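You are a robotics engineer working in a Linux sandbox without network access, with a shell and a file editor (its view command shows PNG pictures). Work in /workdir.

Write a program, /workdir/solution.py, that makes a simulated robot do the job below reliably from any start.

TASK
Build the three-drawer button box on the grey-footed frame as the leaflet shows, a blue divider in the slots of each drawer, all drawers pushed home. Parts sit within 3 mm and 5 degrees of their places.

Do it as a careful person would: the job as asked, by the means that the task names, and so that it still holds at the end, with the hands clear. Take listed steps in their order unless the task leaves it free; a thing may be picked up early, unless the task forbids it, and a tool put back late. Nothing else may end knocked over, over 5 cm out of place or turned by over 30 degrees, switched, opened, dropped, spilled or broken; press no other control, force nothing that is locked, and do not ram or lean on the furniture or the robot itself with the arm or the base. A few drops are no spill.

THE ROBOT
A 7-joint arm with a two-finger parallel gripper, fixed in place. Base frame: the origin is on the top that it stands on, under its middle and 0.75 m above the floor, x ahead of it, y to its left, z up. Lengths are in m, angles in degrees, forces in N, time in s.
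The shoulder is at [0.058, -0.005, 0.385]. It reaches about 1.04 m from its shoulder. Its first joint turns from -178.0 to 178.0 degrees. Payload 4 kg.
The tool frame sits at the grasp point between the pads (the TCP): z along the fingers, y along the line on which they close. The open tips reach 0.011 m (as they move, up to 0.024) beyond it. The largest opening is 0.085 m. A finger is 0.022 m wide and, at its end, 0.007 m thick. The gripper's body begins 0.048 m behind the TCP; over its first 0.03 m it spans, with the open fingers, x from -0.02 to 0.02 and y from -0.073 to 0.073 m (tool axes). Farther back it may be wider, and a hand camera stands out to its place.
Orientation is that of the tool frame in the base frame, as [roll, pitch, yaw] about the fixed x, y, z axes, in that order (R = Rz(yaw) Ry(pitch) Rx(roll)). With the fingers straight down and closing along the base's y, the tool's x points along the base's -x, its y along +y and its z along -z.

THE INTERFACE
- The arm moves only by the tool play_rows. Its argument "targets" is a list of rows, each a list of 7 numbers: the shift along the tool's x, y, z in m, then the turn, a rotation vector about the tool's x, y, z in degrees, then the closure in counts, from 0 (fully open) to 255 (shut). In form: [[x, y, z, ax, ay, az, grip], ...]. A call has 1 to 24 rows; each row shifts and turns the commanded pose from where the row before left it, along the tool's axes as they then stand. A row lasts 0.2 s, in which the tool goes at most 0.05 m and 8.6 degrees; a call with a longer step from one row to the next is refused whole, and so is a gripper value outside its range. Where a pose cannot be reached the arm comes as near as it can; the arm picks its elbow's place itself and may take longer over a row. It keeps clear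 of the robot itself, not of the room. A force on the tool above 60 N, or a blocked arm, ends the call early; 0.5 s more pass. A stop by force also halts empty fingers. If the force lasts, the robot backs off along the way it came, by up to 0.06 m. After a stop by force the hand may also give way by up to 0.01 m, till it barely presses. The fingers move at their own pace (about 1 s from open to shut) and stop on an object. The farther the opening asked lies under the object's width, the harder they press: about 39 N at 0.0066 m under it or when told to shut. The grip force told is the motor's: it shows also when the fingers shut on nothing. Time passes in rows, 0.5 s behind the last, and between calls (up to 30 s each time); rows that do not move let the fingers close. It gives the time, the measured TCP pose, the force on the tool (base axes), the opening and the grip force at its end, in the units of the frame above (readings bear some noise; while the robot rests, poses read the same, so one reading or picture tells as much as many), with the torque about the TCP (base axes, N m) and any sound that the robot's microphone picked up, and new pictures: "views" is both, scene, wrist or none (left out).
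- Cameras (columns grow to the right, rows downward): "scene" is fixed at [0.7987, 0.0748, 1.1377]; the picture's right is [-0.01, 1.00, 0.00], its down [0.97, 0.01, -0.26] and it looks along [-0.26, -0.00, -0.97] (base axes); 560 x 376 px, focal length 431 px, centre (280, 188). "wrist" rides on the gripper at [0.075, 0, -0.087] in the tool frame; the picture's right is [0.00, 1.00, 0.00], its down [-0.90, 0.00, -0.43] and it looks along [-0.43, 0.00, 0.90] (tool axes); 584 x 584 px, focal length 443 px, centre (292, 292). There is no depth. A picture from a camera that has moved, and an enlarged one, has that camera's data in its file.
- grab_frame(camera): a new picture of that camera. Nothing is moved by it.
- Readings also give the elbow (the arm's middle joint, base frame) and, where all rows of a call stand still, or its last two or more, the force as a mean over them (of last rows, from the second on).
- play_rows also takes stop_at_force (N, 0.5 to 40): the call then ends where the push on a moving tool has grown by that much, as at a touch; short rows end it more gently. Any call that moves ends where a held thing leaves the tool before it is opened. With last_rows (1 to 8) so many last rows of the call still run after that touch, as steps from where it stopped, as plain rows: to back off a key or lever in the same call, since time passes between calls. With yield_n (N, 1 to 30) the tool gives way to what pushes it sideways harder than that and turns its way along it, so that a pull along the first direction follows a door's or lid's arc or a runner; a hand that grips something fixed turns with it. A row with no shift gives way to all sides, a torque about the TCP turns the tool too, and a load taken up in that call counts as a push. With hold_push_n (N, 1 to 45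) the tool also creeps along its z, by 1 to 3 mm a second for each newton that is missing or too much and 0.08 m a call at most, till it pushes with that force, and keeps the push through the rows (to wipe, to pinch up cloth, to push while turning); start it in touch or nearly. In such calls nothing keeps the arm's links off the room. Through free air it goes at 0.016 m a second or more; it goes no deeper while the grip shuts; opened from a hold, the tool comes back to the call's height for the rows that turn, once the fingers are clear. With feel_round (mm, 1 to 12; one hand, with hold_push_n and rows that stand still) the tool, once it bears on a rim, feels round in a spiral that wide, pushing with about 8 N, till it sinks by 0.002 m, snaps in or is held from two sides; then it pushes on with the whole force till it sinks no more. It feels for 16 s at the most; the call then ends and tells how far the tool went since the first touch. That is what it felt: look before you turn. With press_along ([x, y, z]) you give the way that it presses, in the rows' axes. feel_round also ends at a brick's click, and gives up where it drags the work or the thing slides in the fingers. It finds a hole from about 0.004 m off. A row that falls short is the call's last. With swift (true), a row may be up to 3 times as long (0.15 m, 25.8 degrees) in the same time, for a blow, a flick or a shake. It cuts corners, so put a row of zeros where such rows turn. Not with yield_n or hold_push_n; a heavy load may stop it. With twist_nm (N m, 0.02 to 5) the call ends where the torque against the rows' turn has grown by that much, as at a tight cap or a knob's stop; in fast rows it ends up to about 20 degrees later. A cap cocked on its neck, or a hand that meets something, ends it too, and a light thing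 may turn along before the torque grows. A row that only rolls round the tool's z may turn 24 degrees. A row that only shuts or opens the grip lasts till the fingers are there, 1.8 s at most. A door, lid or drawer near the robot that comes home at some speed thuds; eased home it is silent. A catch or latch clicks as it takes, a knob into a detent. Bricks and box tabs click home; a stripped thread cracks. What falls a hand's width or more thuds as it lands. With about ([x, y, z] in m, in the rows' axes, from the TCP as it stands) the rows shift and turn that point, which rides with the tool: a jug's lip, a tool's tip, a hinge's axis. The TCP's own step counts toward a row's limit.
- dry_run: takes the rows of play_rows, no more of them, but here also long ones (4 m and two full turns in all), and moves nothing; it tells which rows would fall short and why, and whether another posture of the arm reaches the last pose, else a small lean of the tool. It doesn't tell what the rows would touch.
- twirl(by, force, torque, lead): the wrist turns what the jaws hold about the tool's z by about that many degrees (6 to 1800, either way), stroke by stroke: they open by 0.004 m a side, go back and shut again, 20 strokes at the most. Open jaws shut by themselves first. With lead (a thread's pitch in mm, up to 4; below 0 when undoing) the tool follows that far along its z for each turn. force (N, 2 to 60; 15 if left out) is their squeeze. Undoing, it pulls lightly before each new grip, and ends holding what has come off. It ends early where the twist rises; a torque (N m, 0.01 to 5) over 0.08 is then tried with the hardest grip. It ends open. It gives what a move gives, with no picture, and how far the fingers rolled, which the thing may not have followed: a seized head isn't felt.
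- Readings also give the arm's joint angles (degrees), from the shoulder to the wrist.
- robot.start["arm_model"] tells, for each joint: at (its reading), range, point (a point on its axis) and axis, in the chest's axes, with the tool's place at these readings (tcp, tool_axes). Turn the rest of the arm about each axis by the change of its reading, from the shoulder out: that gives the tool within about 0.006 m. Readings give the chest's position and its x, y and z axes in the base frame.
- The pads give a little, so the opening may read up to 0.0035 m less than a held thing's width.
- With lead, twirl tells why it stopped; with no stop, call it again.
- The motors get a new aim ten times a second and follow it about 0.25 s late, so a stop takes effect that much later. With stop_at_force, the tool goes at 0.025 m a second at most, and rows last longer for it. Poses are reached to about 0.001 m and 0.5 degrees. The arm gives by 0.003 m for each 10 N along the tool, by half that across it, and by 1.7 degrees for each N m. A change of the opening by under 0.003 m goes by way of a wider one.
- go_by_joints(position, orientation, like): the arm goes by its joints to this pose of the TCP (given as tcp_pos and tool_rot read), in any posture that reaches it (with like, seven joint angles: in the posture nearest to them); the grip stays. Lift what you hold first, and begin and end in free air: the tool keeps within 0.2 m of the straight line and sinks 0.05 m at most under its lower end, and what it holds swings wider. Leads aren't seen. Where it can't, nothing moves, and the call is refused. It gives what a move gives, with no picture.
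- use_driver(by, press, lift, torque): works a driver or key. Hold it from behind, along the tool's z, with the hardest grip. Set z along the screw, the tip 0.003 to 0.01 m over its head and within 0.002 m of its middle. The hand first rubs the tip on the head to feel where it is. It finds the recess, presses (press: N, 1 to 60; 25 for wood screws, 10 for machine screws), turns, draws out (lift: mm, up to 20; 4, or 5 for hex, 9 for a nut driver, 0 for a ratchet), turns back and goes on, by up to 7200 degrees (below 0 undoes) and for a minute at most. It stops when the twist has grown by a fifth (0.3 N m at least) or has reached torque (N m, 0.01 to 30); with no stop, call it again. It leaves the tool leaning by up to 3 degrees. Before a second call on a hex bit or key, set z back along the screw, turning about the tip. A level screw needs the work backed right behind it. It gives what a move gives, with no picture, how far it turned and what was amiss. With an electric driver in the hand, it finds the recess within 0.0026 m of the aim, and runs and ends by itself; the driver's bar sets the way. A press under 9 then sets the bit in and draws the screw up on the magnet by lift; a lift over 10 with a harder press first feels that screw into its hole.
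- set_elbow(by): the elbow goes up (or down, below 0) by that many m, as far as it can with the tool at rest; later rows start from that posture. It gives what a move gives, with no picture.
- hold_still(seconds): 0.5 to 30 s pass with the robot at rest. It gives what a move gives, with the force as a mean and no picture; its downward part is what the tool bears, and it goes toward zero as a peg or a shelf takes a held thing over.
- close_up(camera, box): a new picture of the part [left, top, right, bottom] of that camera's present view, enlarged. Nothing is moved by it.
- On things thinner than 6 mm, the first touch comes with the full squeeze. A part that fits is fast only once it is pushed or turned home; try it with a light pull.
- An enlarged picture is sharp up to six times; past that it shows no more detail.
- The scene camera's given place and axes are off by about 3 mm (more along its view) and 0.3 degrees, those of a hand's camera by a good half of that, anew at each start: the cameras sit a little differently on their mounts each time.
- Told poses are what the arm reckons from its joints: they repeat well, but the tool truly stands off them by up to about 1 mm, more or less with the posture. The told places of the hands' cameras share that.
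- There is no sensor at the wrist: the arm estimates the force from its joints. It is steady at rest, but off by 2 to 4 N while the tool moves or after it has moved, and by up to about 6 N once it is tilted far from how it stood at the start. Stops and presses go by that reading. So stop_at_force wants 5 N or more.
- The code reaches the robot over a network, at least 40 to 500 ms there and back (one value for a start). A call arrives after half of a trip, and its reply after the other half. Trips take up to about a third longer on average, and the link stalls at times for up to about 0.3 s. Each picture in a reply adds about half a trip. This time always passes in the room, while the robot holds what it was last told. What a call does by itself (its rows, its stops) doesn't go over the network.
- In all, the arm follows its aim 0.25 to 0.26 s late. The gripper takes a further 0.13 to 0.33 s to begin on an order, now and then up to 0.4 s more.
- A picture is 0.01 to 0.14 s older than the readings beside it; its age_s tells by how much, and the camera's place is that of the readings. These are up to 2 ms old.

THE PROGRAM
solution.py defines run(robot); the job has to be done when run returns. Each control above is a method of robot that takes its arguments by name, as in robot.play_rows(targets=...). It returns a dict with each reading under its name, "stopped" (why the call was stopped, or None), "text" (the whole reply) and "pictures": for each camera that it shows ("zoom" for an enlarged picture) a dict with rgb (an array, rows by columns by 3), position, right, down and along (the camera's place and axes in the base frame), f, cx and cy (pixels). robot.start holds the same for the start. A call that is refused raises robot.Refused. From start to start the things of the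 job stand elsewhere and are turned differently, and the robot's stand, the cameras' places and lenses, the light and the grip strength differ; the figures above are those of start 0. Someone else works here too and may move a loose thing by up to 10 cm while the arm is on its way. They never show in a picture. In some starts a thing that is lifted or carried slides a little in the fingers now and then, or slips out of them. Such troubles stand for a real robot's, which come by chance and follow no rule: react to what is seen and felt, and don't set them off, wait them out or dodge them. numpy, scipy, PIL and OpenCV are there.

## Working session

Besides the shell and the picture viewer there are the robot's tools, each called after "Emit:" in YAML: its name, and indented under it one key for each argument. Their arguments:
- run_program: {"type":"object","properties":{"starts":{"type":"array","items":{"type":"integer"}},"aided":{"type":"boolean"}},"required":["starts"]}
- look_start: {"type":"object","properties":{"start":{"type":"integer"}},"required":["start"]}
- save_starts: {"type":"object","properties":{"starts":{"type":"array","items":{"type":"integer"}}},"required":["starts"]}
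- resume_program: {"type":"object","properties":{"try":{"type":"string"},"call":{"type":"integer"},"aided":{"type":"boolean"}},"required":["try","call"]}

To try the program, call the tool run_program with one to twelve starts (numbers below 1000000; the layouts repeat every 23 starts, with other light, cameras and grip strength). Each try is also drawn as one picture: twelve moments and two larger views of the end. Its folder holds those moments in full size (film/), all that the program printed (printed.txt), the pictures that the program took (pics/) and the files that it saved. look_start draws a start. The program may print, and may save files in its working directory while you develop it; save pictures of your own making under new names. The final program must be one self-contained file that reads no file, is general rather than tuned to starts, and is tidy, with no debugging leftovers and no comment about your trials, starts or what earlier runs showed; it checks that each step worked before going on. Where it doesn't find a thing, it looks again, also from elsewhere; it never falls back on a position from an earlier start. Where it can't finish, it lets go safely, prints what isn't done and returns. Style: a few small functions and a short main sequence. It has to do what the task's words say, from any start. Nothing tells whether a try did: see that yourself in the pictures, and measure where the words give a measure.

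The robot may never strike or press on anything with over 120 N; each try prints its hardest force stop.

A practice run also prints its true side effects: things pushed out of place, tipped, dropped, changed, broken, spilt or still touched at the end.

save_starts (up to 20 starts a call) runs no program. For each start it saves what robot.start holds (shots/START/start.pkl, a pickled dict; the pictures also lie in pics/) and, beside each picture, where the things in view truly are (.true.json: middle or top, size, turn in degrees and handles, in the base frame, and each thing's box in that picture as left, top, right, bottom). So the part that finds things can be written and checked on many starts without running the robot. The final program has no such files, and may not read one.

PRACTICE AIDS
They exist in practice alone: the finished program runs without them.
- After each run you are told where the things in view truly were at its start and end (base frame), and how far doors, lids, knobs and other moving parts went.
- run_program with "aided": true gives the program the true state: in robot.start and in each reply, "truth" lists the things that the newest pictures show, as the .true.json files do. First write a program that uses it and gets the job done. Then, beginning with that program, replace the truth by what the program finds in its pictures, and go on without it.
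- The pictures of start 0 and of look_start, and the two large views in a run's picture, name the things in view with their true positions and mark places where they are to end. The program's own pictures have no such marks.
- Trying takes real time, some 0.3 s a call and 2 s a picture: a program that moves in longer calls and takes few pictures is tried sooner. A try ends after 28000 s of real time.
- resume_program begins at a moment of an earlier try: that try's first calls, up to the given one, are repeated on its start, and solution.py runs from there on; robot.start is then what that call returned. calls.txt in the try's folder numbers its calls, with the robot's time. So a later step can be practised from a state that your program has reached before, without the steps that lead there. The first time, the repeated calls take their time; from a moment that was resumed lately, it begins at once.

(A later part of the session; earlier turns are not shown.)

Emit:
run_program:
  starts: [3,8,15,21]

```text
start 3: the program ran to its end; ended at 314 s after 139 calls; force stops 0; side effects: none; picture: runs/036_start3/film.png
truly, at the start (base frame, m): grey-footed drawer frame middle [0.428, 0.248, 0.033], turned 158.0 degrees; white drawer frame middle [0.298, 0.115, 0.029], turned 35.0 degrees; white drawer frame middle [0.484, 0.016, 0.029], turned 16.0 degrees; white top tray middle [0.29, -0.166, 0.013], turned 97.0 degrees; frosted drawer middle [0.565, 0.429, 0.022], turned 55.0 degrees; blue divider middle [0.677, 0.462, 0.025], turned 45.0 degrees; frosted drawer middle [0.702, 0.293, 0.022], turned -145.0 degrees; blue divider middle [0.705, 0.49, 0.025], turned 45.0 degrees; frosted drawer middle [0.629, 0.143, 0.022], turned 58.0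 degrees; blue divider middle [0.733, 0.518, 0.025], turned 45.0 degrees; leaflet middle [0.404, 0.594, 0.133], turned 39.0 degrees
truly, at the end (base frame, m): grey-footed drawer frame middle [0.429, 0.246, 0.033], turned 161.0 degrees; white drawer frame middle [0.298, 0.115, 0.029], turned 35.0 degrees; white drawer frame middle [0.484, 0.016, 0.029], turned 16.0 degrees; white top tray middle [0.29, -0.166, 0.013], turned 97.0 degrees; frosted drawer middle [0.434, 0.258, 0.034], turned 162.0 degrees; blue divider middle [0.4, 0.26, 0.017], turned -63.0 degrees; frosted drawer middle [0.766, 0.299, 0.022], turned -146.0 degrees; blue divider middle [0.705, 0.49, 0.025], turned 45.0 degrees; frosted drawer middle [0.629, 0.143, 0.022], turned 58.0 degrees; blue divider middle [0.733, 0.518, 0.025], turned 45.0 degrees
62.6  49.4] low 33.0 up [-0.96, -0.27, 0.03]
[ 295.6 c133]    v44 identify divider share 0.35 surplus -16 blue 0.78 n 68 [381.9 267.7   6. ] yaw 162.10 tilt -0.01,0.00
[ 295.6 c133]    v44 free divider share 0.94 surplus 4 mid [398.1 262.4  26.4] up [-0.99, 0.09, 0.06]
[ 295.6 c133]    v44 fallen divider share 0.92 surplus 5 blue 0.98 mid [397.8 260.5  19.5] low 18.0 up [-1.0, -0.0, 0.0]
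[ 304.6 c135]    v46 free divider share 0.80 surplus -6 mid [396.  258.5   9.6] up [-0.93, 0.34, 0.11]
[ 304.6 c135]    v46 fallen divider share 0.89 surplus -2 blue 0.94 mid [401.6 259.8  19.5] low 18.0 up [-1.0, 0.0, 0.0]
[ 304.6 c136]    v47 free divider share 0.86 surplus -4 mid [402.5 255.3  22.8] up [-0.96, -0.27, 0.03]
[ 304.6 c136]    v47 fallen divider share 0.86 surplus -4 blue 0.94 mid [402.5 255.3  22.8] low 5.9 up [-0.96, 0.27, -0.03]
[ 304.6 c137]    v48 identify divider share 0.77 surplus -6 blue 0.87 n 115 [391.8 261.    6. ] yaw -16.68 tilt 0.00,0.00
[ 304.6 c137]    v48 free divider share 0.83 surplus -8 mid [406.1 250.4  37.8] up [-0.91, -0.42, 0.03]
[ 304.6 c137]    v48 fallen divider share 0.80 surplus -4 blue 0.92 mid [400.4 257.7  19.5] low 18.0 up [-1.0, 0.0, -0.0]
[ 304.6 c138]    v49 identify divider share 0.94 surplus 83 blue 0.34 n 217 [734.4 517.7   5. ] yaw 44.64 tilt 0.08,-0.10
No divider can be taken as things lie
[ 304.6 c138] drag [402.6 261.9  22.7] up [-0.9  0.1 -0.3] along 71
Step 2: the divider is out of reach
[ 304.6 c138] recover put_back False w 18.0
Step 2: no free way
[ 304.6 c138] recover put_back False w 18.0
Step 2: no free way
[ 304.6 c138] recover put_back False w 18.0
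Step 2: no free way
[ 304.6 c138] recover put_back False w 18.0
Step 2: no free way
[ 304.6 c138] recover put_back False w 18.0
Step 2: no free way
[ 304.6 c138] recover put_back False w 18.0
Step 2: no free way
[ 304.6 c138] recover put_back False w 18.0
Step 2: no free way
[ 304.6 c138] recover put_back False w 18.0
Step 2: no free way
[ 304.6 c138] recover put_back False w 18.0
Step 2: no free way
[ 304.6 c138] recover put_back False w 18.0
Step 2: no free way
[ 304.6 c138] recover put_back False w 18.0
Step 2: no free way
[ 304.6 c138] recover put_back False w 18.0
Step 2: no free way
[ 304.6 c138] recover put_back False w 18.0
Step 2: no free way
[ 304.6 c138] recover put_back False w 18.0
Step 2: no free way
[ 304.6 c138] recover put_back True w 18.0
Not done: divider, frame, drawer, divider, frame, drawer, divider, tray
[ 314.2 c139] END real 313 done 1

start 8: the program ran to its end; ended at 251 s after 130 calls; force stops 0; side effects: none; picture: runs/036_start8/film.png
truly, at the start (base frame, m): grey-footed drawer frame middle [0.537, 0.243, 0.033], turned -172.0 degrees; white drawer frame middle [0.767, 0.118, 0.029], turned 156.0 degrees; white drawer frame middle [0.569, 0.411, 0.029], turned -81.0 degrees; white top tray middle [0.794, 0.375, 0.013], turned -138.0 degrees; frosted drawer middle [0.37, 0.176, 0.022], turned 90.0 degrees; blue divider middle [0.245, 0.202, 0.025], turned 180.0 degrees; frosted drawer middle [0.35, 0.372, 0.022], turned -68.0 degrees; blue divider middle [0.205, 0.202, 0.025], turned 180.0 degrees; frosted drawer middle [0.096, 0.368, 0.022], turned -75.0 degrees; blue divider middle [0.165, 0.202, 0.025], turned 180.0 degrees
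truly, at the end (base frame, m): grey-footed drawer frame middle [0.512, 0.244, 0.033], turned 176.0 degrees; white drawer frame middle [0.767, 0.118, 0.029], turned 156.0 degrees; white drawer frame middle [0.569, 0.411, 0.029], turned -81.0 degrees; white top tray middle [0.794, 0.375, 0.013], turned -138.0 degrees; frosted drawer middle [0.37, 0.176, 0.022], turned 90.0 degrees; blue divider middle [0.538, 0.245, 0.019], turned 43.0 degrees; frosted drawer middle [0.512, 0.256, 0.034], turned 176.0 degrees; blue divider middle [0.51, 0.243, 0.017], turned -145.0 degrees; frosted drawer middle [0.096, 0.368, 0.022], turned -75.0 degrees; blue divider middle [0.165, 0.202, 0.025], turned 180.0 degrees
Step 2: the divider is out of reach
[ 229.4 c122] recover put_back False w 18.1
[ 237.7 c123] attempt 1 divider
[ 237.7 c123] survey {'divider': 1}
[ 239.6 c124]    TEXT ['out of reach, approached as far as the arm can: row 6 (row 6: joint 6 at its end (1 is at the shoulder); short by 0.01 m and 1.0 degrees)']
[ 240.5 c125]    TEXT ['out of reach, approached as far as the arm can: row 1 (row 1: joint 6 at its end (1 is at the shoulder); short by 0.008 m and 1.0 degrees)']
[ 241.3 c127]    v49 free divider share 0.85 surplus -3 mid [539.1 248.7  18.6] up [-0.92, -0.37, -0.1]
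[ 241.3 c127]    v49 fallen divider share 0.91 surplus 19 blue 0.98 mid [538.6 245.7  19.5] low 18.0 up [-1.0, 0.0, 0.0]
[ 241.3 c128]    v50 free divider share 0.88 surplus 14 mid [538.7 247.5  24.9] up [-0.97, -0.24, -0.09]
[ 241.3 c128]    v50 fallen divider share 0.88 surplus 17 blue 0.97 mid [538.6 245.9  19.6] low 18.1 up [-1.0, -0.0, -0.0]
[ 241.3 c129]    v51 identify divider share 0.48 surplus -10 blue 0.00 n 75 [495.2 183.5   6. ] yaw -90.10 tilt 0.01,0.01
[ 241.3 c129]    v51 free divider share 0.45 surplus -24 mid [540.1 245.1  15.2] up [-0.92, -0.36, 0.15]
[ 241.3 c129]    v51 fallen divider share 0.85 surplus 12 blue 0.97 mid [538.6 246.6  20. ] low 18.5 up [-1.0, -0.0, 0.0]
No divider can be taken as things lie
[ 241.3 c129] drag [537.6 244.2  17.3] up [-1. -0. -0.] along 86
Step 2: the divider is out of reach
[ 241.3 c129] recover put_back False w 18.1
Step 2: no free way
[ 241.3 c129] recover put_back False w 18.1
Step 2: no free way
[ 241.3 c129] recover put_back False w 18.1
Step 2: no free way
[ 241.3 c129] recover put_back False w 18.1
Step 2: no free way
[ 241.3 c129] recover put_back False w 18.1
Step 2: no free way
[ 241.3 c129] recover put_back False w 18.1
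Step 2: no free way
[ 241.3 c129] recover put_back False w 18.1
Step 2: no free way
[ 241.3 c129] recover put_back False w 18.1
Step 2: no free way
[ 241.3 c129] recover put_back False w 18.1
Step 2: no free way
[ 241.3 c129] recover put_back False w 18.1
Step 2: no free way
[ 241.3 c129] recover put_back False w 18.1
Step 2: no free way
[ 241.3 c129] recover put_back False w 18.1
Step 2: no free way
[ 241.3 c129] recover put_back True w 18.1
[ 250.4 c130]    TEXT ['out of reach, approached as far as the arm can: row 1 (row 1: joint 6 at its end (1 is at the shoulder); short by 0.029 m and 0.0 degrees)']
Not done: divider, frame, drawer, divider, frame, drawer, divider, tray
[ 250.4 c130] END real 306 done 1

start 15: the program ran to its end; ended at 471 s after 213 calls; force stops 1, the hardest at 67 N; side effects: none; picture: runs/036_start15/film.png
truly, at the start (base frame, m): grey-footed drawer frame middle [0.345, 0.058, 0.033], turned 152.0 degrees; white drawer frame middle [0.515, -0.043, 0.029], turned 29.0 degrees; white drawer frame middle [0.351, -0.185, 0.029], turned 45.0 degrees; white top tray middle [0.145, -0.27, 0.013], turned -92.0 degrees; frosted drawer middle [0.527, 0.213, 0.022], turned 60.0 degrees; blue divider middle [0.606, 0.32, 0.025], turned 45.0 degrees; frosted drawer middle [0.683, 0.114, 0.022], turned -15.0 degrees; blue divider middle [0.634, 0.349, 0.025], turned 45.0 degrees; frosted drawer middle [0.82, 0.35, 0.022], turned 47.0 degrees; blue divider middle [0.662, 0.377, 0.025], turned 45.0 degrees
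truly, at the end (base frame, m): grey-footed drawer frame middle [0.344, 0.057, 0.033], turned 152.0 degrees; white drawer frame middle [0.515, -0.043, 0.029], turned 29.0 degrees; white drawer frame middle [0.351, -0.185, 0.029], turned 45.0 degrees; white top tray middle [0.145, -0.27, 0.013], turned -92.0 degrees; frosted drawer middle [0.527, 0.213, 0.022], turned 60.0 degrees; blue divider middle [0.158, -0.451, 0.002], turned 90.0 degrees; frosted drawer middle [0.349, 0.068, 0.034], turned 152.0 degrees; blue divider middle [0.682, 0.141, 0.002], turned 0.0 degrees; frosted drawer middle [0.82, 0.35, 0.022], turned 47.0 degrees; blue divider middle [-0.004, -0.388, 0.019], turned -90.0 degrees
 w 3 dip 0 cost 4.9 joints [-175.    21.8  -72.6  128.8 -139.   -21.4  175.3]
[ 458.0 c203]    TEXT ['out of reach, approached as far as the arm can: row 1 (row 1: joint 1, 7 at its end (1 is at the shoulder); short by 0.03 m and 0.0 degrees)']
Step 2: the arm did not get there
[ 458.0 c203] recover put_back False w 18.5
[ 459.0 c204] attempt 1 divider
[ 459.0 c204] fetch divider [  -4. -388.    0.] yaw 90.00 tilt 0.00,0.00 at [ -0. -32.  41.] down [-0. -0. -1.] roll 0 w 3 dip 0 cost 5.2 joints [-175.4   21.8  -73.3  128.6 -139.3  -21.9  175.5]
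[ 460.7 c205]    TEXT ['out of reach, approached as far as the arm can: row 1 (row 1: joint 1, 7 at its end (1 is at the shoulder); short by 0.03 m and 0.0 degrees)']
Step 2: the arm did not get there
[ 460.7 c205] recover put_back False w 18.5
[ 461.7 c206] attempt 1 divider
[ 461.7 c206] fetch divider [  -4. -388.    0.] yaw 90.00 tilt 0.00,0.00 at [-0.  -3.6 43. ] down [-0.3  0.  -1. ] roll 0 w 3 dip 0 cost 5.2 joints [-175.8   21.9  -73.9  128.2 -139.6  -22.4  175.7]
[ 463.4 c207]    TEXT ['out of reach, approached as far as the arm can: row 1 (row 1: joint 1, 7 at its end (1 is at the shoulder); short by 0.029 m and 0.0 degrees)']
Step 2: the arm did not get there
[ 463.4 c207] recover put_back False w 18.5
[ 464.4 c208] attempt 1 divider
[ 464.4 c208] fetch divider [  -4. -388.    0.] yaw 90.00 tilt 0.00,0.00 at [ 0.  28.4 43. ] down [-0.3  0.  -1. ] roll 0 w 3 dip 0 cost 5.7 joints [-175.2   21.4  -73.7  128.  -139.5  -22.8  175.3]
[ 466.2 c209]    TEXT ['out of reach, approached as far as the arm can: row 1 (row 1: joint 1, 7 at its end (1 is at the shoulder); short by 0.028 m and 0.0 degrees)']
Step 2: the arm did not get there
[ 466.2 c209] recover put_back False w 18.5
[ 467.2 c210] attempt 1 divider
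[ 467.2 c210] fetch divider [  -4. -388.    0.] yaw 90.00 tilt 0.00,0.00 at [ 0.  10.1 41.7] down [-0.7  0.  -0.7] roll 0 w 3 dip 0 cost 5.8 joints [-175.3   21.5  -74.2  127.6 -139.8  -23.3  175.4]
[ 468.9 c211]    TEXT ['out of reach, approached as far as the arm can: row 1 (row 1: joint 1, 7 at its end (1 is at the shoulder); short by 0.027 m and 0.0 degrees)']
Step 2: the arm did not get there
[ 468.9 c211] recover put_back True w 18.5
[ 470.7 c213]    TEXT ['out of reach, approached as far as the arm can: row 1 (row 1: joint 1, 7 at its end (1 is at the shoulder); short by 0.031 m and 0.0 degrees)']
Not done: divider, frame, drawer, divider, frame, drawer, divider, tray
[ 470.7 c213] END real 564 done 1

start 21: the program ran to its end; ended at 459 s after 253 calls; force stops 0; side effects: none; picture: runs/036_start21/film.png
truly, at the start (base frame, m): grey-footed drawer frame middle [0.577, 0.236, 0.033], turned 172.0 degrees; white drawer frame middle [0.748, 0.24, 0.029], turned 93.0 degrees; white drawer frame middle [0.564, 0.399, 0.029], turned 169.0 degrees; white top tray middle [0.973, 0.209, 0.013], turned 43.0 degrees; frosted drawer middle [0.342, 0.156, 0.022], turned 100.0 degrees; blue divider middle [0.245, 0.202, 0.025], turned -180.0 degrees; frosted drawer middle [0.384, 0.367, 0.022], turned -103.0 degrees; blue divider middle [0.205, 0.202, 0.025], turned -180.0 degrees; frosted drawer middle [0.186, 0.375, 0.022], turned 135.0 degrees; blue divider middle [0.165, 0.202, 0.025], turned -180.0 degrees; leaflet middle [0.459, -0.078, 0.133], turned 172.0 degrees
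truly, at the end (base frame, m): grey-footed drawer frame middle [0.577, 0.236, 0.033], turned 172.0 degrees; white drawer frame middle [0.748, 0.24, 0.029], turned 93.0 degrees; white drawer frame middle [0.564, 0.399, 0.029], turned 169.0 degrees; white top tray middle [0.973, 0.209, 0.013], turned 43.0 degrees; frosted drawer middle [0.342, 0.156, 0.022], turned 100.0 degrees; blue divider middle [0.245, 0.202, 0.025], turned -180.0 degrees; frosted drawer middle [0.578, 0.248, 0.034], turned 172.0 degrees; blue divider middle [0.565, 0.244, 0.034], turned -97.0 degrees; frosted drawer middle [0.186, 0.375, 0.022], turned 135.0 degrees; blue divider middle [0.609, 0.235, 0.017], turned -146.0 degrees
ie
[ 435.0 c241] drag [602.1 235.8  19.5] up [-1. -0.  0.] along 82
Step 2: the divider is out of reach
[ 435.0 c241] recover put_back False w 18.0
[ 441.1 c242] attempt 1 divider
[ 441.1 c242] survey {'divider': 1}
[ 445.2 c246]    v115 free divider share 0.00 surplus -inf mid [574.7 239.4   4.3] up [-0.99, -0.11, -0.04]
[ 445.2 c246]    v115 fallen divider share 0.46 surplus -1 blue 0.95 mid [568.1 244.6  19.8] low 18.3 up [-1.0, -0.0, 0.0]
[ 445.2 c247]    v116 free divider share 0.49 surplus 8 mid [559.9 245.2  42.6] up [-0.93, -0.36, -0.04]
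[ 445.2 c247]    v116 fallen divider share 0.49 surplus 8 blue 0.99 mid [559.9 245.2  42.6] low 20.5 up [-0.93, -0.36, -0.04]
[ 445.2 c248]    v117 identify divider share 0.00 surplus -inf blue 0.00 n 0 [583.4 177.3   6. ] yaw -96.17 tilt 0.00,0.00
[ 445.2 c248]    v117 free divider share 0.50 surplus -6 mid [553.7 189.1  10. ] up [-0.3, -0.2, 0.93]
[ 445.2 c248]    v117 fallen divider share 0.50 surplus -6 blue 0.35 mid [553.7 189.1  10. ] low -19.2 up [-0.3, -0.2, 0.93]
[ 445.2 c249]    v118 identify divider share 0.00 surplus -inf blue 0.00 n 0 [268. 144.   6.] yaw -30.00 tilt 0.00,0.00
[ 445.2 c249]    v118 free divider share 0.00 surplus -inf mid [268. 144.  28.] up [0.0, -0.0, 1.0]
[ 445.2 c249]    v118 fallen divider share 0.00 surplus -inf blue 0.00 mid [267.6 141.8  19. ] low -0.0 up [0.0, 0.0, 1.0]
[ 452.8 c251]    v120 free divider share 0.80 surplus 42 mid [600.  238.6  37.5] up [-0.96, -0.26, -0.14]
[ 452.8 c251]    v120 fallen divider share 0.91 surplus 48 blue 0.88 mid [602.5 238.9  19.3] low 17.8 up [-1.0, 0.0, -0.0]
[ 452.8 c252]    v121 free divider share 0.45 surplus -34 mid [599.3 239.9  44.4] up [-0.95, 0.3, 0.1]
[ 452.8 c252]    v121 fallen divider share 0.90 surplus 48 blue 0.89 mid [602.  235.7  19.4] low 17.9 up [-1.0, -0.0, -0.0]
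No divider can be taken as things lie
[ 452.8 c252] drag [602.1 236.   19.3] up [-1. -0.  0.] along 82
Step 2: the divider is out of reach
[ 452.8 c252] recover put_back False w 18.0
Step 2: no free way
[ 452.8 c252] recover put_back False w 18.0
Step 2: no free way
[ 452.8 c252] recover put_back False w 18.0
Step 2: no free way
[ 452.8 c252] recover put_back False w 18.0
Step 2: no free way
[ 452.8 c252] recover put_back False w 18.0
Step 2: no free way
[ 452.8 c252] recover put_back False w 18.0
Step 2: no free way
[ 452.8 c252] recover put_back True w 18.0
Not done: divider, frame, drawer, divider, frame, drawer, divider, tray
[ 458.9 c253] END real 549 done 1
```

```bash
cd /workdir && for s in 3 8; do echo "=== $s"; grep -v "free divider\|identify\|refresh\|elbow\|no free way\|recover put_back" runs/036_start$s/printed.txt | awk '/attempt 1 divider/{f=1} f' | cut -c1-215 | head -70; done
```

```text
=== 3
[ 113.7 c50] attempt 1 divider
[ 113.7 c50] fetch divider [677.8 461.5   6. ] yaw 44.62 tilt 0.00,0.00 at [ 0.  0. 48.] down [ 0.1  0.1 -1. ] roll 10 w 3 dip 0 cost 12.7 joints [ 22.9  44.  -18.6 106.1  23.5  33.8 101.9]
[ 121.3 c53]    v20 sight divider share 0.94 n 175 d [-0.5  2.1 -1.3] [-0.06, -0.03, 0.4] [676.  462.6   4.7] yaw 45.02 tilt 0.03,-0.06
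[ 121.3 c53]    fetch error divider 2.7 [-0.5  2.1 -1.3] [-0.1 -0.   0.4]
[ 127.9 c56]    ease 29 left [0.1 0.3 0.3] [ 0.2 -0.  -0.1] F [-0.5, -0.2, 2.8]
[ 132.0 c58] insert divider pull 0 misses 0 w 2.7 joints [ 33.1  79.1 -14.5  28.5  13.9  63.   94.9]
[ 140.9 c62]    v21 in_hand divider share 0.98 n 134 d [-0.1 -0.1 -1.2] [-0.49, -0.23, -0.19] SLID [160.5 525.5 186. ]
[ 140.9 c62]    v21 sight base share 0.97 n 213 d [0.3 0.1 0.2] [0.06, -0.13, -0.04] [426.7 248.8   7.4] yaw 158.15 tilt 0.37,0.07
[ 148.4 c66] LET GO ON PURPOSE pre divider [406.8 249.5 110.5]
Step 2: let go on purpose
[ 151.2 c68] attempt 1 divider
[ 151.2 c68] survey {'divider': 1}
[ 156.1 c72]    v23 fallen divider share 0.91 surplus 88 blue 1.00 mid [417.7 246.9  37.4] low 18.4 up [-0.01, -0.0, 1.0]
[ 156.1 c73]    v24 fallen divider share 1.00 surplus 112 blue 1.00 mid [417.5 247.5  55.4] low 18.7 up [0.02, 0.35, 0.94]
[ 156.1 c73] fetch divider [420.8 253.3  37.6] yaw -26.36 tilt 1.17,19.90 at [ 0.  0. 41.] down [ 0.2  0.3 -0.9] roll 0 w 3 dip 0 cost 1.2 joints [ 27.6  24.1  -4.9 108.6  -5.8  43.   36.3]
[ 166.3 c76]    v25 sight divider share 0.73 n 210 d [ 0.3  5.2 -2.5] [0.14, 2.57, 6.48] [423.6 258.3  37.1] yaw -19.39 tilt 1.01,19.91
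[ 166.3 c76]    v25 fallen divider share 0.77 surplus 66 blue 0.87 mid [427.6 260.8  50.8] low 11.8 up [0.01, 0.4, 0.92]
[ 166.3 c76]    fetch error divider 22.5 [  1.7  14.6 -10.1] [3.1 3.9 7.9]
[ 176.3 c79]    ease 42 left [-0.5 -0.5 -0.4] [ 0.3 -0.1 -0.1] F [0.4, 1.0, -1.9]
[ 179.5 c81] insert divider pull 0 misses 0 w 2.7 joints [ 20.2  44.8  -3.4 124.8  70.2 -15.9 -21.5]
[ 187.6 c85]    v26 in_hand divider TOO FAR
Step 2: the divider has moved in the fingers
[ 189.2 c86] set_down w 2.7
[ 200.7 c89]    ease 131 left [-0.7 -1.  -3. ] [ 0.1 -0.4  0.1] F [-1.0, -2.5, 8.9]
[ 200.7 c89] let_go [524. 396.   0.] yaw 0.00 tilt 0.00,0.00 joints [  52.4   66.2   25.6   69.2  148.9  -50.9 -110.7] ideal [40.6 64.9  0.  67.2  0.  47.5 49.5]
[ 202.6 c90] attempt 1 divider
[ 202.6 c90] fetch divider [524. 396.   0.] yaw 0.00 tilt 0.00,0.00 at [ 0.  0. 41.] down [ 0. -0. -1.] roll 0 w 3 dip 0 cost 1.1 joints [  52.5   66.2   25.7   69.2  148.8  -50.9 -110.6]
[ 230.1 c95]    v27 sight divider share 0.93 n 218 d [ 0.3 -1.1 -1. ] [-0.02, 0.14, 0.29] [524.3 394.9  -1. ] yaw 0.29 tilt -0.14,-0.02
[ 230.1 c95]    fetch error divider 1.6 [ 0.3 -1.1 -1. ] [-0.   0.1  0.3]
[ 237.0 c98]    ease 41 left [-0.  -0.4  0.2] [ 0.2 -0.1 -0.1] F [0.3, 0.0, 1.4]
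[ 240.4 c100] insert divider pull 0 misses 0 w 2.7 joints [39.3 62.8 -1.8 68.7  2.1 48.4 48.6]
[ 246.3 c103]    v28 in_hand divider share 0.99 n 127 d [-0.  0. -0.] [-0.08, -0.0, -0.15]  [164.5 544.5 193. ]
[ 246.3 c103]    v28 sight base share 0.88 n 171 d [-2.9  0.4 -0. ] [0.01, -0.09, 3.2] [429.3 247.4   7.4] yaw 161.35 tilt 0.46,0.07
[ 253.8 c107] LET GO ON PURPOSE pre divider [389.8 250.7 102.4]
Step 2: let go on purpose
[ 256.6 c109] attempt 1 divider
[ 256.6 c109] survey {'divider': 1}
[ 261.5 c113]    v30 fallen divider share 0.96 surplus 80 blue 0.99 mid [398.6 259.2  14.4] low 12.7 up [-1.0, -0.0, 0.01]
[ 261.5 c114]    v31 fallen divider share 0.97 surplus 61 blue 0.98 mid [398.7 259.7  15.7] low 14.2 up [-1.0, -0.0, 0.0]
No divider can be taken as things lie
[ 261.5 c114] drag [398.6 259.2  14.4] up [-1. -0.  0.] along -107
Step 2: the divider is out of reach
[ 269.1 c115] attempt 1 divider
[ 269.1 c115] survey {'divider': 3}
[ 274.1 c119]    v33 fallen divider share 0.95 surplus 72 blue 0.98 mid [398.3 259.9  19.1] low 13.6 up [-1.0, -0.05, -0.06]
[ 274.1 c120]    v34 fallen divider share 0.95 surplus 73 blue 0.93 mid [397.6 261.9  38. ] low 24.3 up [-0.98, -0.21, -0.05]
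[ 280.8 c123]    v37 fallen divider share 0.37 surplus -17 blue 0.84 mid [397.6 265.7  19.5] low 18.0 up [-1.0, -0.0, -0.0]
[ 280.8 c124]    v38 fallen divider share 0.99 surplus 46 blue 0.92 mid [402.6 261.9  22.7] low 11.6 up [-0.94, 0.06, -0.34]
[ 280.8 c126]    v40 fallen divider share 0.97 surplus 110 blue 0.40 mid [703.8 504.8  -4.9] low -29.3 up [-0.07, -0.1, 0.99]
No divider can be taken as things lie
[ 280.8 c126] drag [397.6 261.9  38. ] up [-1.  -0.2 -0.1] along -107
Step 2: the divider is out of reach
[ 290.7 c127] attempt 1 divider
[ 290.7 c127] survey {'divider': 1}
[ 295.6 c131]    v42 fallen divider share 0.89 surplus 4 blue 0.98 mid [397.8 260.5  19.6] low 18.1 up [-1.0, -0.0, 0.0]
[ 295.6 c132]    v43 fallen divider share 0.71 surplus 36 blue 0.91 mid [395.9 262.6  49.4] low 33.0 up [-0.96, -0.27, 0.03]
[ 295.6 c133]    v44 fallen divider share 0.92 surplus 5 blue 0.98 mid [397.8 260.5  19.5] low 18.0 up [-1.0, -0.0, 0.0]
[ 304.6 c135]    v46 fallen divider share 0.89 surplus -2 blue 0.94 mid [401.6 259.8  19.5] low 18.0 up [-1.0, 0.0, 0.0]
[ 304.6 c136]    v47 fallen divider share 0.86 surplus -4 blue 0.94 mid [402.5 255.3  22.8] low 5.9 up [-0.96, 0.27, -0.03]
[ 304.6 c137]    v48 fallen divider share 0.80 surplus -4 blue 0.92 mid [400.4 257.7  19.5] low 18.0 up [-1.0, 0.0, -0.0]
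No divider can be taken as things lie
[ 304.6 c138] drag [402.6 261.9  22.7] up [-0.9  0.1 -0.3] along 71
Step 2: the divider is out of reach
Not done: divider, frame, drawer, divider, frame, drawer, divider, tray
[ 314.2 c139] END real 313 done 1
=== 8
[  76.5 c38] attempt 1 divider
[  76.5 c38] fetch divider [201.3 203.    6. ] yaw -179.69 tilt -0.00,0.00 at [-0.  -3.6 43. ] down [ 0.  -0.3 -1. ] roll 0 w 3 dip 0 cost 3.8 joints [ 41.3  52.2  23.9  85.2 -25.3  48.1  -0.2]
[  85.0 c42]    v16 sight divider share 0.98 n 172 d [-3.6  1.4 -0.4] [0.16, 0.05, -0.38] [204.9 201.7   5.6] yaw 179.92 tilt -0.05,0.16
[  85.0 c42]    fetch error divider 4.2 [-3.6  1.4 -0.4] [ 0.2  0.1 -0.4]
[  90.3 c44]    ease 42 left [0.3 0.8 0.3] [-0.1 -0.2 -0.1] F [0.4, 0.7, 0.3]
[  93.3 c46] insert divider pull 0 misses 0 w 2.8 joints [ 69.7  45.3   9.3 131.2   0.9  17.2  26.6]
[  99.5 c49]    v17 in_hand divider share 0.99 n 143 d [-0.  -0.1  0. ] [-0.24, 0.0, 0.08]  [144.5 505.5 227. ]
[  99.5 c49]    v17 sight base share 0.89 n 185 d [-0.1  0.4  0.2] [0.14, -0.19, 0.05] [536.9 244.6   7.6] yaw -171.70 tilt 0.20,0.23
[ 106.4 c53] LET GO ON PURPOSE pre divider [517.3 277.7 107.4]
Step 2: let go on purpose
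[ 107.7 c54] attempt 1 divider
[ 107.7 c54] insert divider pull 0 misses 0 w 3.2 joints [33.3 52.6  1.5 80.4  1.3 52.5 66.5]
[ 123.9 c62] LET GO ON PURPOSE view divider [537.1 187.1 125. ]
Step 2: let go on purpose
[ 126.2 c64] attempt 1 divider
[ 126.2 c64] survey {'divider': 1}
[ 130.5 c68]    v19 fallen divider share 0.70 surplus 42 blue 0.96 mid [511.9 233.8  40.4] low 18.5 up [-0.93, -0.35, 0.09]
[ 130.5 c69]    v20 fallen divider share 0.49 surplus -11 blue 0.29 mid [521.7 175.4 116.2] low 79.1 up [-0.78, 0.61, -0.14]
[ 130.5 c70]    v21 fallen divider share 0.39 surplus -19 blue 0.05 mid [530.7 200.2   1.5] low -0.0 up [-1.0, 0.0, 0.0]
[ 137.6 c72]    v23 fallen divider share 0.89 surplus 6 blue 0.00 mid [563.  242.3 -12.1] low -54.0 up [0.02, 0.46, 0.89]
[ 137.6 c73]    v24 fallen divider share 0.88 surplus 10 blue 0.00 mid [577.5 257.1  10.4] low -26.9 up [0.31, 0.37, 0.88]
[ 137.6 c75]    v26 fallen divider share 0.86 surplus 41 blue 0.86 mid [498.6 227.1  17.9] low -3.6 up [-0.94, -0.35, 0.05]
No divider can be taken as things lie
[ 137.6 c75] drag [498.6 227.1  17.9] up [-0.9 -0.4  0.1] along 144
Step 2: the divider is out of reach
[ 145.5 c76] attempt 1 divider
[ 145.5 c76] survey {'divider': 3}
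[ 149.8 c80]    v28 fallen divider share 0.84 surplus 68 blue 0.98 mid [511.5 235.8  35.2] low 11.5 up [-0.92, -0.36, 0.14]
[ 149.8 c81]    v29 fallen divider share 0.65 surplus -5 blue 0.00 mid [574.6 352.8   1.5] low -0.0 up [-1.0, -0.0, 0.0]
[ 149.8 c82]    v30 fallen divider share 0.85 surplus 71 blue 0.98 mid [510.9 236.2  35.4] low 13.2 up [-0.93, -0.33, 0.15]
[ 149.8 c82]    v30 fallen divider share 0.59 surplus -23 blue 0.87 mid [514.3 236.2  19.4] low 17.9 up [-1.0, -0.0, 0.0]
[ 149.8 c83]    v31 fallen divider share 0.60 surplus 3 blue 0.00 mid [234.8 197.4 -27.2] low -48.3 up [-0.29, -0.05, 0.95]
[ 160.4 c85]    v33 fallen divider share 0.18 surplus -20 blue 0.22 mid [500.3 171.9   1.5] low -0.0 up [-1.0, -0.0, 0.0]
[ 160.4 c86]    v34 fallen divider share 0.75 surplus -17 blue 0.98 mid [509.  240.6  42.2] low 20.5 up [-0.93, -0.32, 0.16]
[ 160.4 c87]    v35 fallen divider share 0.95 surplus 107 blue 0.93 mid [135.9 189.5  -0. ] low -24.2 up [-0.21, -0.1, 0.97]
[ 160.4 c87]    v35 fallen divider share 0.96 surplus 108 blue 0.92 mid [218.4 189.3  -0.7] low -24.8 up [-0.19, -0.1, 0.98]
No divider can be taken as things lie
[ 160.4 c87] drag [510.9 236.2  35.4] up [-0.9 -0.3  0.2] along 141
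Step 2: the divider is out of reach
[ 169.1 c88] attempt 1 divider
[ 169.1 c88] survey {'divider': 1}
[ 173.3 c92]    v37 fallen divider share 0.87 surplus 75 blue 0.99 mid [509.9 237.2  33.6] low 14.0 up [-0.95, -0.29, 0.12]
[ 173.3 c93]    v38 fallen divider share 0.98 surplus 106 blue 0.99 mid [509.8 237.3  33.9] low 12.7 up [-0.93, -0.28, 0.23]
[ 173.3 c94]    v39 fallen divider share 0.82 surplus 44 blue 0.84 mid [242.1 202.7  24.8] low 2.2 up [0.15, -0.07, 0.99]
[ 173.3 c94] fetch divider [239.2 204.1   6.1] yaw 178.54 tilt 8.83,-3.84 at [ 0.  0. 48.] down [-0.2  0.1 -1. ] roll 0 w 3 dip 0 cost 4.0 joints [ 17.7  30.6  16.1  42.7 -26.5 109.9 -91.9]
[ 195.3 c100]    v40 sight divider share 0.74 n 172 d [-2.6  0.7 -7.2] [0.48, -0.15, 2.74] [240.6 203.8  -1.4] yaw -178.68 tilt 8.80,-3.79
[ 195.3 c100]    v40 fallen divider share 0.98 surplus 92 blue 0.36 mid [245.1 201.6  23.4] low 4.3 up [0.0, 0.0, 1.0]
[ 195.3 c100]    fetch error divider 8.4 [-6.1  2.4 -0.6] [4.  8.7 1.6]
[ 200.4 c102]    ease 31 left [-0.3 -0.5  0.3] [ 0.1 -0.  -0.2] F [1.4, 1.2, 0.9]
[ 203.4 c104] insert divider pull 0 misses 0 w 2.8 joints [ 47.6  42.3   0.5 139.4  11.7  -1.8  30.9]
[ 212.0 c108] LET GO ON PURPOSE view divider [534.7 248.5 133.6]
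Step 2: let go on purpose
[ 214.4 c110] attempt 1 divider
[ 214.4 c110] survey {'divider': 1}
[ 218.7 c114]    v42 fallen divider share 0.96 surplus 101 blue 0.99 mid [537.6 244.2  17.3] low 15.7 up [-1.0, -0.0, -0.0]
[ 218.7 c115]    v43 fallen divider share 0.96 surplus 100 blue 0.98 mid [537.6 244.2  17.2] low 15.6 up [-1.0, -0.0, -0.0]
No divider can be taken as things lie
[ 218.7 c115] drag [135.9 189.5  -0. ] up [-0.2 -0.1  1. ] along 95
Step 2: the divider is out of reach
[ 225.1 c116] attempt 1 divider
[ 225.1 c116] survey {'divider': 1}
[ 229.4 c120]    v45 fallen divider share 0.88 surplus 24 blue 0.98 mid [537.8 245.5  19.7] low 18.2 up [-1.0, 0.0, -0.0]
[ 229.4 c121]    v46 fallen divider share 0.85 surplus 27 blue 0.97 mid [537.8 245.9  19.8] low 18.3 up [-1.0, 0.0, 0.0]
[ 229.4 c122]    v47 fallen divider share 0.81 surplus 13 blue 0.98 mid [537.8 245.3  19.4] low 17.9 up [-1.0, 0.0, 0.0]
No divider can be taken as things lie
[ 229.4 c122] drag [218.4 189.3  -0.7] up [-0.2 -0.1  1. ] along 94
Step 2: the divider is out of reach
[ 237.7 c123] attempt 1 divider
[ 237.7 c123] survey {'divider': 1}
[ 239.6 c124]    TEXT ['out of reach, approached as far as the arm can: row 6 (row 6: joint 6 at its end (1 is at the shoulder); short by 0.01 m and 1.0 degrees)']
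```

```bash
cd /workdir && for s in 15 21; do echo "=== $s"; grep -v "free divider\|identify\|refresh\|no free way\|recover put_back\|fallen\|in_hand\|   ease\| error " runs/036_start$s/printed.txt | awk '/attempt 1 divider/{f=1} f' | cut -c1-250 | head -75; done
```

```text
=== 15
[  86.0 c42] attempt 1 divider
[  86.0 c42] fetch divider [600.8 315.1   6. ] yaw -135.19 tilt -0.00,0.00 at [ 0.  0. 41.] down [-0. -0. -1.] roll 0 w 3 dip 0 cost 3.4 joints [ -1.2  29.9 -12.4 127.5  14.8  24.3 128.9]
[  97.7 c47]    elbow [34.4, 43.1, 15.0, 99.7, -16.2, 39.0, -12.0]
[ 101.0 c49]    elbow [40.0, 48.9, 21.3, 88.9, -21.9, 46.4, -55.1]
[ 102.9 c51]    v16 sight divider share 0.91 n 168 d [-8.5  0.6 -0.2] [-0.08, 0.15, 0.22] [607.2 320.7   5.8] yaw -134.97 tilt -0.15,-0.08
[ 111.0 c55] insert divider pull 0 misses 0 w 2.6 joints [ 39.1  65.7  20.6  62.2 -23.2  55.6 -62. ]
[ 119.8 c60]    v17 sight base share 0.97 n 206 d [-0.1  0.1  0.1] [0.02, -0.06, 0.03] [345.9  58.4   7.6] yaw 152.05 tilt 0.07,0.01
[ 126.0 c64] LET GO ON PURPOSE pre divider [331.   50.6 104.5]
Step 2: let go on purpose
[ 128.1 c66] attempt 1 divider
[ 128.1 c66] survey {'divider': 1}
[ 132.1 c71] fetch divider [348.5  55.7  35.7] yaw -118.48 tilt -53.17,20.29 at [-21.   24.9  19. ] down [-0.   0.4 -0.9] roll 0 w 38 dip 0 cost 9.8 joints [-27.7  12.1 -37.6 132.1   4.9  35.   55.6] DETOUR to [ 156.  -433.     1.5] yaw -90.00 tilt -
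[ 147.7 c77]    v21 sight divider share 0.84 n 213 d [ 1.  -0.4 -0.1] [0.2, -0.17, 0.52] [348.6  55.8  34.7] yaw -118.49 tilt -52.96,20.79
[ 158.0 c83] set_down w 38.0
[ 173.8 c88]    STOP stopped in row 16: the force on the tool changed by as much  [-2.3, 1.3, 0.8] [0.181, -0.4516, 0.0244] [-50.2, 72.6, 5.5, 76.0, 32.6, 65.6, 30.0]
[ 173.8 c88] let_go [ 156.  -433.     1.5] yaw -90.00 tilt -57.30,0.00 joints [-50.2  72.6   5.5  76.   32.6  65.6  30. ] ideal [-52.5  72.4   0.   76.5   0.   62.6  52.3]
[ 175.1 c89] attempt 1 divider
[ 175.1 c89] fetch divider [629.1 343.3   6. ] yaw 44.82 tilt 0.00,0.00 at [ 0.  0. 41.] down [ 0.  0. -1.] roll 0 w 3 dip 0 cost 3.1 joints [-50.2  72.6   5.5  76.   32.6  65.6  30. ]
[ 185.4 c92]    elbow [26.3, 61.7, -5.1, 53.1, 8.8, 65.1, 92.4]
[ 188.9 c95]    v22 sight divider share 0.97 n 145 d [ 7.9 -0.1 -0.3] [-0.09, -0.11, 0.14] [634.8 348.8   5.7] yaw 44.96 tilt 0.11,-0.09
[ 197.8 c100] insert divider pull 0 misses 0 w 2.6 joints [ 28.7  70.4  -7.3  48.6   8.   61.  100.2]
[ 207.2 c105] LET GO ON PURPOSE view divider [351.9  60.5 127.7]
Step 2: let go on purpose
[ 209.6 c107] attempt 1 divider
[ 209.6 c107] survey {'divider': 1}
[ 213.5 c112] fetch divider [372.4  58.   38.3] yaw 60.58 tilt -53.41,-20.70 at [-22.6  -7.   19. ] down [-0.  -0.1 -1. ] roll 0 w 38 dip 0 cost 5.0 joints [ 21.    5.4  13.1 132.   -6.8  32.8  56.8] DETOUR to [665.  140.    1.5] yaw 0.00 tilt -57.30
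[ 222.6 c115]    v26 sight divider share 0.70 n 218 d [-0.4 -0.2  0.7] [0.25, 0.09, -0.42] [371.8  58.3  38.7] yaw 60.41 tilt -53.25,-21.10
[ 232.9 c121] set_down w 38.0
[ 242.5 c125]    elbow [0.1, 58.2, 4.6, 63.6, -37.7, 65.3, -69.3]
[ 251.6 c127] let_go [665.  140.    1.5] yaw 0.00 tilt -57.30,0.00 joints [ -1.   72.1   2.   62.6 -40.6  54.2 -61.3] ideal [ -1.3  72.3   0.   62.    0.   46.6 -88.6]
[ 253.7 c128] attempt 1 divider
[ 253.7 c128] fetch divider [657.3 371.4   6. ] yaw -135.15 tilt -0.00,0.00 at [-0.  -3.6 43. ] down [ 0.2 -0.2 -1. ] roll 0 w 3 dip 0 cost 4.5 joints [ -0.9  72.    2.1  62.6 -40.6  54.2 -61.6]
[ 268.4 c135]    v27 sight divider share 0.95 n 172 d [-8.   0.3 -1.3] [0.12, 0.28, 0.05] [663.2 376.9   4.7] yaw -135.10 tilt -0.28,0.12
[ 276.9 c140] insert divider pull 0 misses 0 w 2.6 joints [38.3 75.5 -1.2 37.7 17.6 66.  89. ]
[ 279.3 c141]    STOP stopped in row 7: the held thing left the tool; the commande [0.1, 1.1, 0.2] [0.6283, 0.3477, 0.175] [38.3, 60.9, 0.7, 50.5, 15.1, 69.0, 83.9]
Step 2: stopped in row 7: the held thing left the tool; the commanded pose is now the measured one
[ 281.5 c143] attempt 1 divider
[ 281.5 c143] survey {'divider': 1}
[ 285.4 c148] fetch divider [662.4 380.2  20.9] yaw 179.95 tilt -57.30,-0.03 at [-20.3   0.   19. ] down [-0.  0. -1.] roll 0 w 38 dip 0 cost 14.5 joints [38.1 55.6 -0.3 35.9 14.9 88.3 88.7] DETOUR to [645.5 337.9  23.4] yaw 74.42 tilt -57.30,0.16
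[ 328.8 c154]    v31 sight divider share 0.87 n 207 d [ 0.6  0.2 -0.5] [-0.02, -0.04, -0.02] [662.9 380.5  20.3] yaw -172.74 tilt -57.30,-0.05
[ 339.5 c160] set_down w 38.0
[ 348.6 c164] let_go [645.5 337.9  23.4] yaw 74.42 tilt -57.30,0.16 joints [26.6 73.9 -4.8 45.   4.8 60.9 15. ] ideal [28.6 74.5  0.  43.4  0.  61.9 16.6]
[ 349.8 c165] attempt 1 divider
[ 349.8 c165] fetch divider [645.5 337.9  23.4] yaw 74.42 tilt -57.30,0.16 at [-0.  -7.  55.3] down [-0.1  0.8 -0.6] roll 0 w 3 dip 16 cost 12.1 joints [26.6 74.  -4.8 45.   4.8 60.8 15. ] DETOUR to [  -4. -388.    0.] yaw 90.00 tilt 0.00,0.00
[ 384.4 c167]    elbow [-4.6, 73.3, -19.9, 50.6, -37.0, 66.3, 48.6]
[ 386.5 c169]    v32 sight divider share 0.98 n 199 d [ 4.  -0.9  0.3] [-0.17, -0.26, -0.07] [645.1 337.1  19.4] yaw -17.22 tilt -57.30,0.09
[ 397.2 c174] set_down w 2.6
[ 406.1 c176]    elbow [-12.1, 40.3, -19.3, 129.2, 46.0, -28.3, -55.6]
[ 411.1 c179]    elbow [46.3, 31.3, 23.6, 142.9, -56.2, -22.8, -40.6]
[ 424.9 c182]    STOP stopped in row 11: the force on the tool changed by as much  [-0.8, 1.7, 1.5] [0.0034, -0.3893, 0.0624] [-60.0, 54.9, 22.7, 115.8, -151.3, -22.1, 47.2]
[ 424.9 c182] let_go [  -4. -388.    0.] yaw 90.00 tilt 0.00,0.00 joints [ -60.    54.9   22.7  115.8 -151.3  -22.1   47.2] ideal [ -75.4   52.9    0.   116.     0.    19.3 -104.6]
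[ 426.2 c183] attempt 1 divider
[ 426.2 c183] fetch divider [  -4. -388.    0.] yaw 90.00 tilt 0.00,0.00 at [ 0.  0. 41.] down [-0. -0. -1.] roll 0 w 3 dip 0 cost 1.8 joints [ -60.    54.9   22.7  115.8 -151.3  -22.1   47.2]
[ 432.9 c185]    STOP the force on the tool passed its limit at 67 N (the readings [2.4, 5.5, -0.1] [-0.1117, -0.421, 0.3762] [-83.4, 4.2, 11.5, 126.7, -114.9, -29.1, 100.4]
[ 437.8 c187]    TEXT ['out of reach, approached as far as the arm can: row 4 (row 4: joint 1, 7 at its end (1 is at the shoulder); short by 0.008 m and 4.0 degrees)']
Step 2: the arm did not get there
[ 438.8 c188] attempt 1 divider
[ 438.8 c188] fetch divider [  -4. -388.    0.] yaw 90.00 tilt 0.00,0.00 at [ 0.  0. 41.] down [ 0.  0. -1.] roll 0 w 3 dip 0 cost 1.9 joints [-175.3   22.9  -70.7  130.4 -137.7  -18.6  176.1]
[ 440.1 c189]    TEXT ['out of reach, approached as far as the arm can: row 1 (row 1: joint 1, 7 at its end (1 is at the shoulder); short by 0.036 m and 0.0 degrees)']
Step 2: the arm did not get there
[ 441.1 c190] attempt 1 divider
[ 441.1 c190] fetch divider [  -4. -388.    0.] yaw 90.00 tilt 0.00,0.00 at [-0.  -3.6 43. ] down [-0.3  0.  -1. ] roll 0 w 3 dip 0 cost 2.2 joints [-175.6   22.9  -71.1  130.3 -137.9  -18.8  176.2]
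[ 442.4 c191]    TEXT ['out of reach, approached as far as the arm can: row 1 (row 1: joint 1, 7 at its end (1 is at the shoulder); short by 0.036 m and 0.0 degrees)']
Step 2: the arm did not get there
[ 443.4 c192] attempt 1 divider
[ 443.4 c192] fetch divider [  -4. -388.    0.] yaw 90.00 tilt 0.00,0.00 at [-0.  -7.  43.3] down [-0.5  0.  -0.9] roll 0 w 3 dip 0 cost 3.5 joints [-175.    22.4  -71.   130.2 -137.9  -19.2  175.8]
[ 444.9 c193]    TEXT ['out of reach, approached as far as the arm can: row 1 (row 1: joint 1, 7 at its end (1 is at the shoulder); short by 0.035 m and 0.0 degrees)']
Step 2: the arm did not get there
[ 445.9 c194] attempt 1 divider
[ 445.9 c194] fetch divider [  -4. -388.    0.] yaw 90.00 tilt 0.00,0.00 at [ -0. -32.  41.] down [ 0.  0. -1.] roll 0 w 3 dip 0 cost 4.2 joints [-175.1   22.5  -71.2  129.9 -138.   -19.5  175.9]
[ 447.5 c195]    TEXT ['out of reach, approached as far as the arm can: row 1 (row 1: joint 1, 7 at its end (1 is at the shoulder); short by 0.034 m and 0.0 degrees)']
Step 2: the arm did not get there
[ 448.5 c196] attempt 1 divider
[ 448.5 c196] fetch divider [  -4. -388.    0.] yaw 90.00 tilt 0.00,0.00 at [ 0. 32. 41.] down [-0. -0. -1.] roll 0 w 3 dip 0 cost 4.2 joints [-175.5   22.5  -71.9  129.7 -138.3  -20.   176. ]
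[ 450.3 c197]    TEXT ['out of reach, approached as far as the arm can: row 1 (row 1: joint 1, 7 at its end (1 is at the shoulder); short by 0.033 m and 0.0 degrees)']
=== 21
[  77.9 c38] attempt 1 divider
[  77.9 c38] fetch divider [198.3 203.9   6. ] yaw -0.25 tilt -0.00,0.00 at [ 0.   3.6 43. ] down [-0.  -0.3 -1. ] roll 0 w 3 dip 0 cost 3.8 joints [ 34.   54.5  17.6  76.5 -18.3  51.9 -19.8]
[  87.0 c42]    v16 sight divider share 0.99 n 168 d [ 6.6 -2.2  0.4] [-0.07, 0.08, 0.01] [204.9 201.7   6.4] yaw -0.24 tilt -0.08,-0.07
[  95.2 c46] insert divider pull 0 misses 0 w 2.9 joints [ 66.1  45.2   4.3 130.7  12.1  18.2  15.2]
[ 101.3 c49]    v17 sight base share 0.92 n 248 d [0.3 1.  0.1] [0.23, -0.08, -0.01] [576.4 237.8   8.2] yaw 172.36 tilt 0.13,0.05
[ 107.9 c53] LET GO ON PURPOSE pre divider [539.  252.1 107.5]
Step 2: let go on purpose
[ 110.4 c55] attempt 1 divider
[ 110.4 c55] survey {'divider': 1}
No divider can be taken as things lie
[ 114.5 c60] drag [556.3 231.6  53.1] up [ 0.1  0.4 -0.9] along -98
Step 2: the divider is out of reach
[ 120.6 c61] attempt 1 divider
[ 120.6 c61] survey {'divider': 3}
[ 137.8 c73] fetch divider [554.7 224.    6. ] yaw -6.78 tilt -0.00,0.00 at [ 0.  0. 41.] down [-0.  0. -1.] roll 0 w 3 dip 0 cost 2.9 joints [ 35.9  45.8   3.   44.1  11.2 104.8  49.8]
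[ 148.9 c77]    elbow [42.6, 38.6, 23.6, 99.1, -25.5, 47.5, -65.3]
[ 152.5 c79]    elbow [42.0, 42.3, 17.0, 103.8, -19.0, 36.6, -110.5]
[ 154.6 c81]    v31 sight divider share 0.33 n 150 d [ 1.8  5.9 -0.3] [0.03, -0.0, -1.01] [557.2 229.7   5.7] yaw -7.79 tilt 0.00,0.03
Step 2: the divider is not where it was
[ 156.1 c82] attempt 1 divider
[ 156.1 c82] survey {'divider': 1}
[ 160.3 c88] fetch divider [558.3 228.5  30.7] yaw 172.65 tilt -0.12,23.85 at [ 0.  0. 41.] down [-0.1 -0.4 -0.9] roll 0 w 3 dip 0 cost 1.6 joints [  44.8   28.7   20.8   96.2  -11.6   57.2 -116.7]
[ 179.3 c95]    v36 sight divider share 0.89 n 183 d [ 5.6  4.9 -2.1] [0.11, -0.15, -0.78] [552.  224.   30.8] yaw 171.88 tilt -0.31,23.95
Step 2: the divider lies otherwise than it seemed
[ 181.0 c96] attempt 1 divider
No divider can be taken as things lie
[ 181.0 c96] drag [218.4 189.6  -0.7] up [-0.2 -0.1  1. ] along 94
Step 2: the divider is out of reach
[ 182.8 c97] attempt 1 divider
[ 182.8 c97] survey {'divider': 1}
No divider can be taken as things lie
[ 195.6 c108] drag [556.6 237.1  56.2] up [ 0.  -0.5 -0.9] along 83
Step 2: the divider is out of reach
[ 203.2 c109] attempt 1 divider
[ 203.2 c109] survey {'divider': 2}
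[ 215.4 c122] park (0, 25)
[ 232.3 c124]    v57 find_leaflet leaflet share 1.00 n 173 d [ 9.8 -6.4 -4.5] [0.66, -1.02, 2.05] [464.8  16.2  -0.7] yaw 172.29 tilt -0.13,-28.07
[ 232.3 c129] fetch divider [556.7 251.2  31.3] yaw -4.74 tilt 6.52,42.17 at [ 0. 20. 41.] down [ 0.1  0.7 -0.7] roll 0 w 3 dip 0 cost 4.4 joints [ 54.4 -11.4   2.3 113.6   0.6  52.9  -0.1]
[ 253.6 c134]    v63 sight divider share 0.28 n 112 d [-17.   -4.    6.4] [0.27, 2.02, 1.75] [539.1 245.2  30.6] yaw -2.06 tilt 6.46,42.15
Step 2: the divider is not where it was
[ 255.1 c135] attempt 1 divider
[ 255.1 c135] survey {'divider': 1}
[ 261.3 c146] park (0, 25)
[ 276.8 c149]    v73 find_leaflet leaflet share 1.00 n 173 d [ 9.9 -6.3 -4.5] [0.66, -1.03, 2.05] [464.8  16.2  -0.7] yaw 172.29 tilt -0.12,-28.07
[ 276.8 c154] fetch divider [557.6 255.1  25.3] yaw -4.73 tilt 6.48,37.36 at [ 0. 20. 41.] down [ 0.1  0.6 -0.7] roll 0 w 3 dip 0 cost 5.1 joints [ 52.  -11.4   0.5 113.6  -0.2  52.8   0.9]
[ 293.5 c158]    v79 sight divider share 0.77 n 148 d [ 6.2 -5.1  3.3] [0.09, 0.39, 0.8] [563.4 248.6  25.2] yaw -3.86 tilt 6.71,37.33
Step 2: the divider lies otherwise than it seemed
[ 295.1 c159] attempt 1 divider
[ 295.1 c159] fetch divider [559.6 217.7  34.9] yaw -4.37 tilt 6.36,-15.78 at [ 0.  0. 41.] down [ 0.1 -0.3 -1. ] roll 0 w 3 dip 0 cost 1.7 joints [ -3.6  52.8 -13.6 105.5 -72.6  30.2 151. ]
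[ 300.4 c161]    elbow [37.7, 54.9, 13.8, 69.1, 6.6, 60.5, 51.8]
[ 302.7 c163]    v80 sight divider share 0.62 n 194 d [-2.7  7.1  2.4] [-0.41, 1.08, -3.64] [557.5 225.3  34.9] yaw -8.20 tilt 6.33,-15.76
[ 310.6 c167] insert divider pull 0 misses 0 w 2.9 joints [32.2 55.   7.4 83.5 -0.4 44.3 50.7]
[ 319.6 c171]    elbow [31.7, 51.6, 18.3, 78.7, -23.5, 55.5, -59.7]
[ 323.0 c173]    elbow [34.5, 50.6, 22.0, 82.3, -28.1, 50.7, -99.6]
[ 327.3 c176] LET GO ON PURPOSE view divider [558.8 239.9 127. ]
Step 2: let go on purpose
[ 329.6 c178] attempt 1 divider
[ 329.6 c178] survey {'divider': 1}
[ 332.8 c180]    elbow [40.3, 41.9, 25.3, 74.0, -15.1, 68.8, -120.0]
[ 334.9 c184] fetch divider [158.6 204.2   6. ] yaw 179.79 tilt 0.00,0.00 at [ -0.  -39.   43.3] down [-0.  -0.5 -0.9] roll 0 w 3 dip 0 cost 9.3 joints [  40.4   41.8   25.3   74.3  -15.1   68.6 -119.9]
[ 352.2 c189]    elbow [59.6, 49.2, -13.7, 110.7, 24.4, 52.9, -2.1]
[ 354.3 c191]    v84 sight divider share 1.00 n 149 d [-6.   2.9  0.4] [0.23, -0.12, 0.0] [164.6 201.3   6.4] yaw 179.80 tilt 0.12,0.23
[ 362.6 c195] insert divider pull 0 misses 0 w 2.9 joints [ 65.4  53.8 -13.7 112.8  24.1  47.6  -8. ]
[ 377.1 c201] LET GO ON PURPOSE view divider [593.4 199.6 126.4]
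Step 2: let go on purpose
[ 379.6 c203] attempt 1 divider
[ 379.6 c203] survey {'divider': 1}
No divider can be taken as things lie
[ 389.9 c212] drag [231.2 193.5   7. ] up [-0.2 -0.1  1. ] along 91
Step 2: the divider is out of reach
[ 395.7 c213] attempt 1 divider
[ 395.7 c213] survey {'divider': 1}
No divider can be taken as things lie
[ 402.3 c224] drag [576.7 311.9  56.1] up [-1.   0.1 -0. ] along -101
Step 2: the divider is out of reach
```

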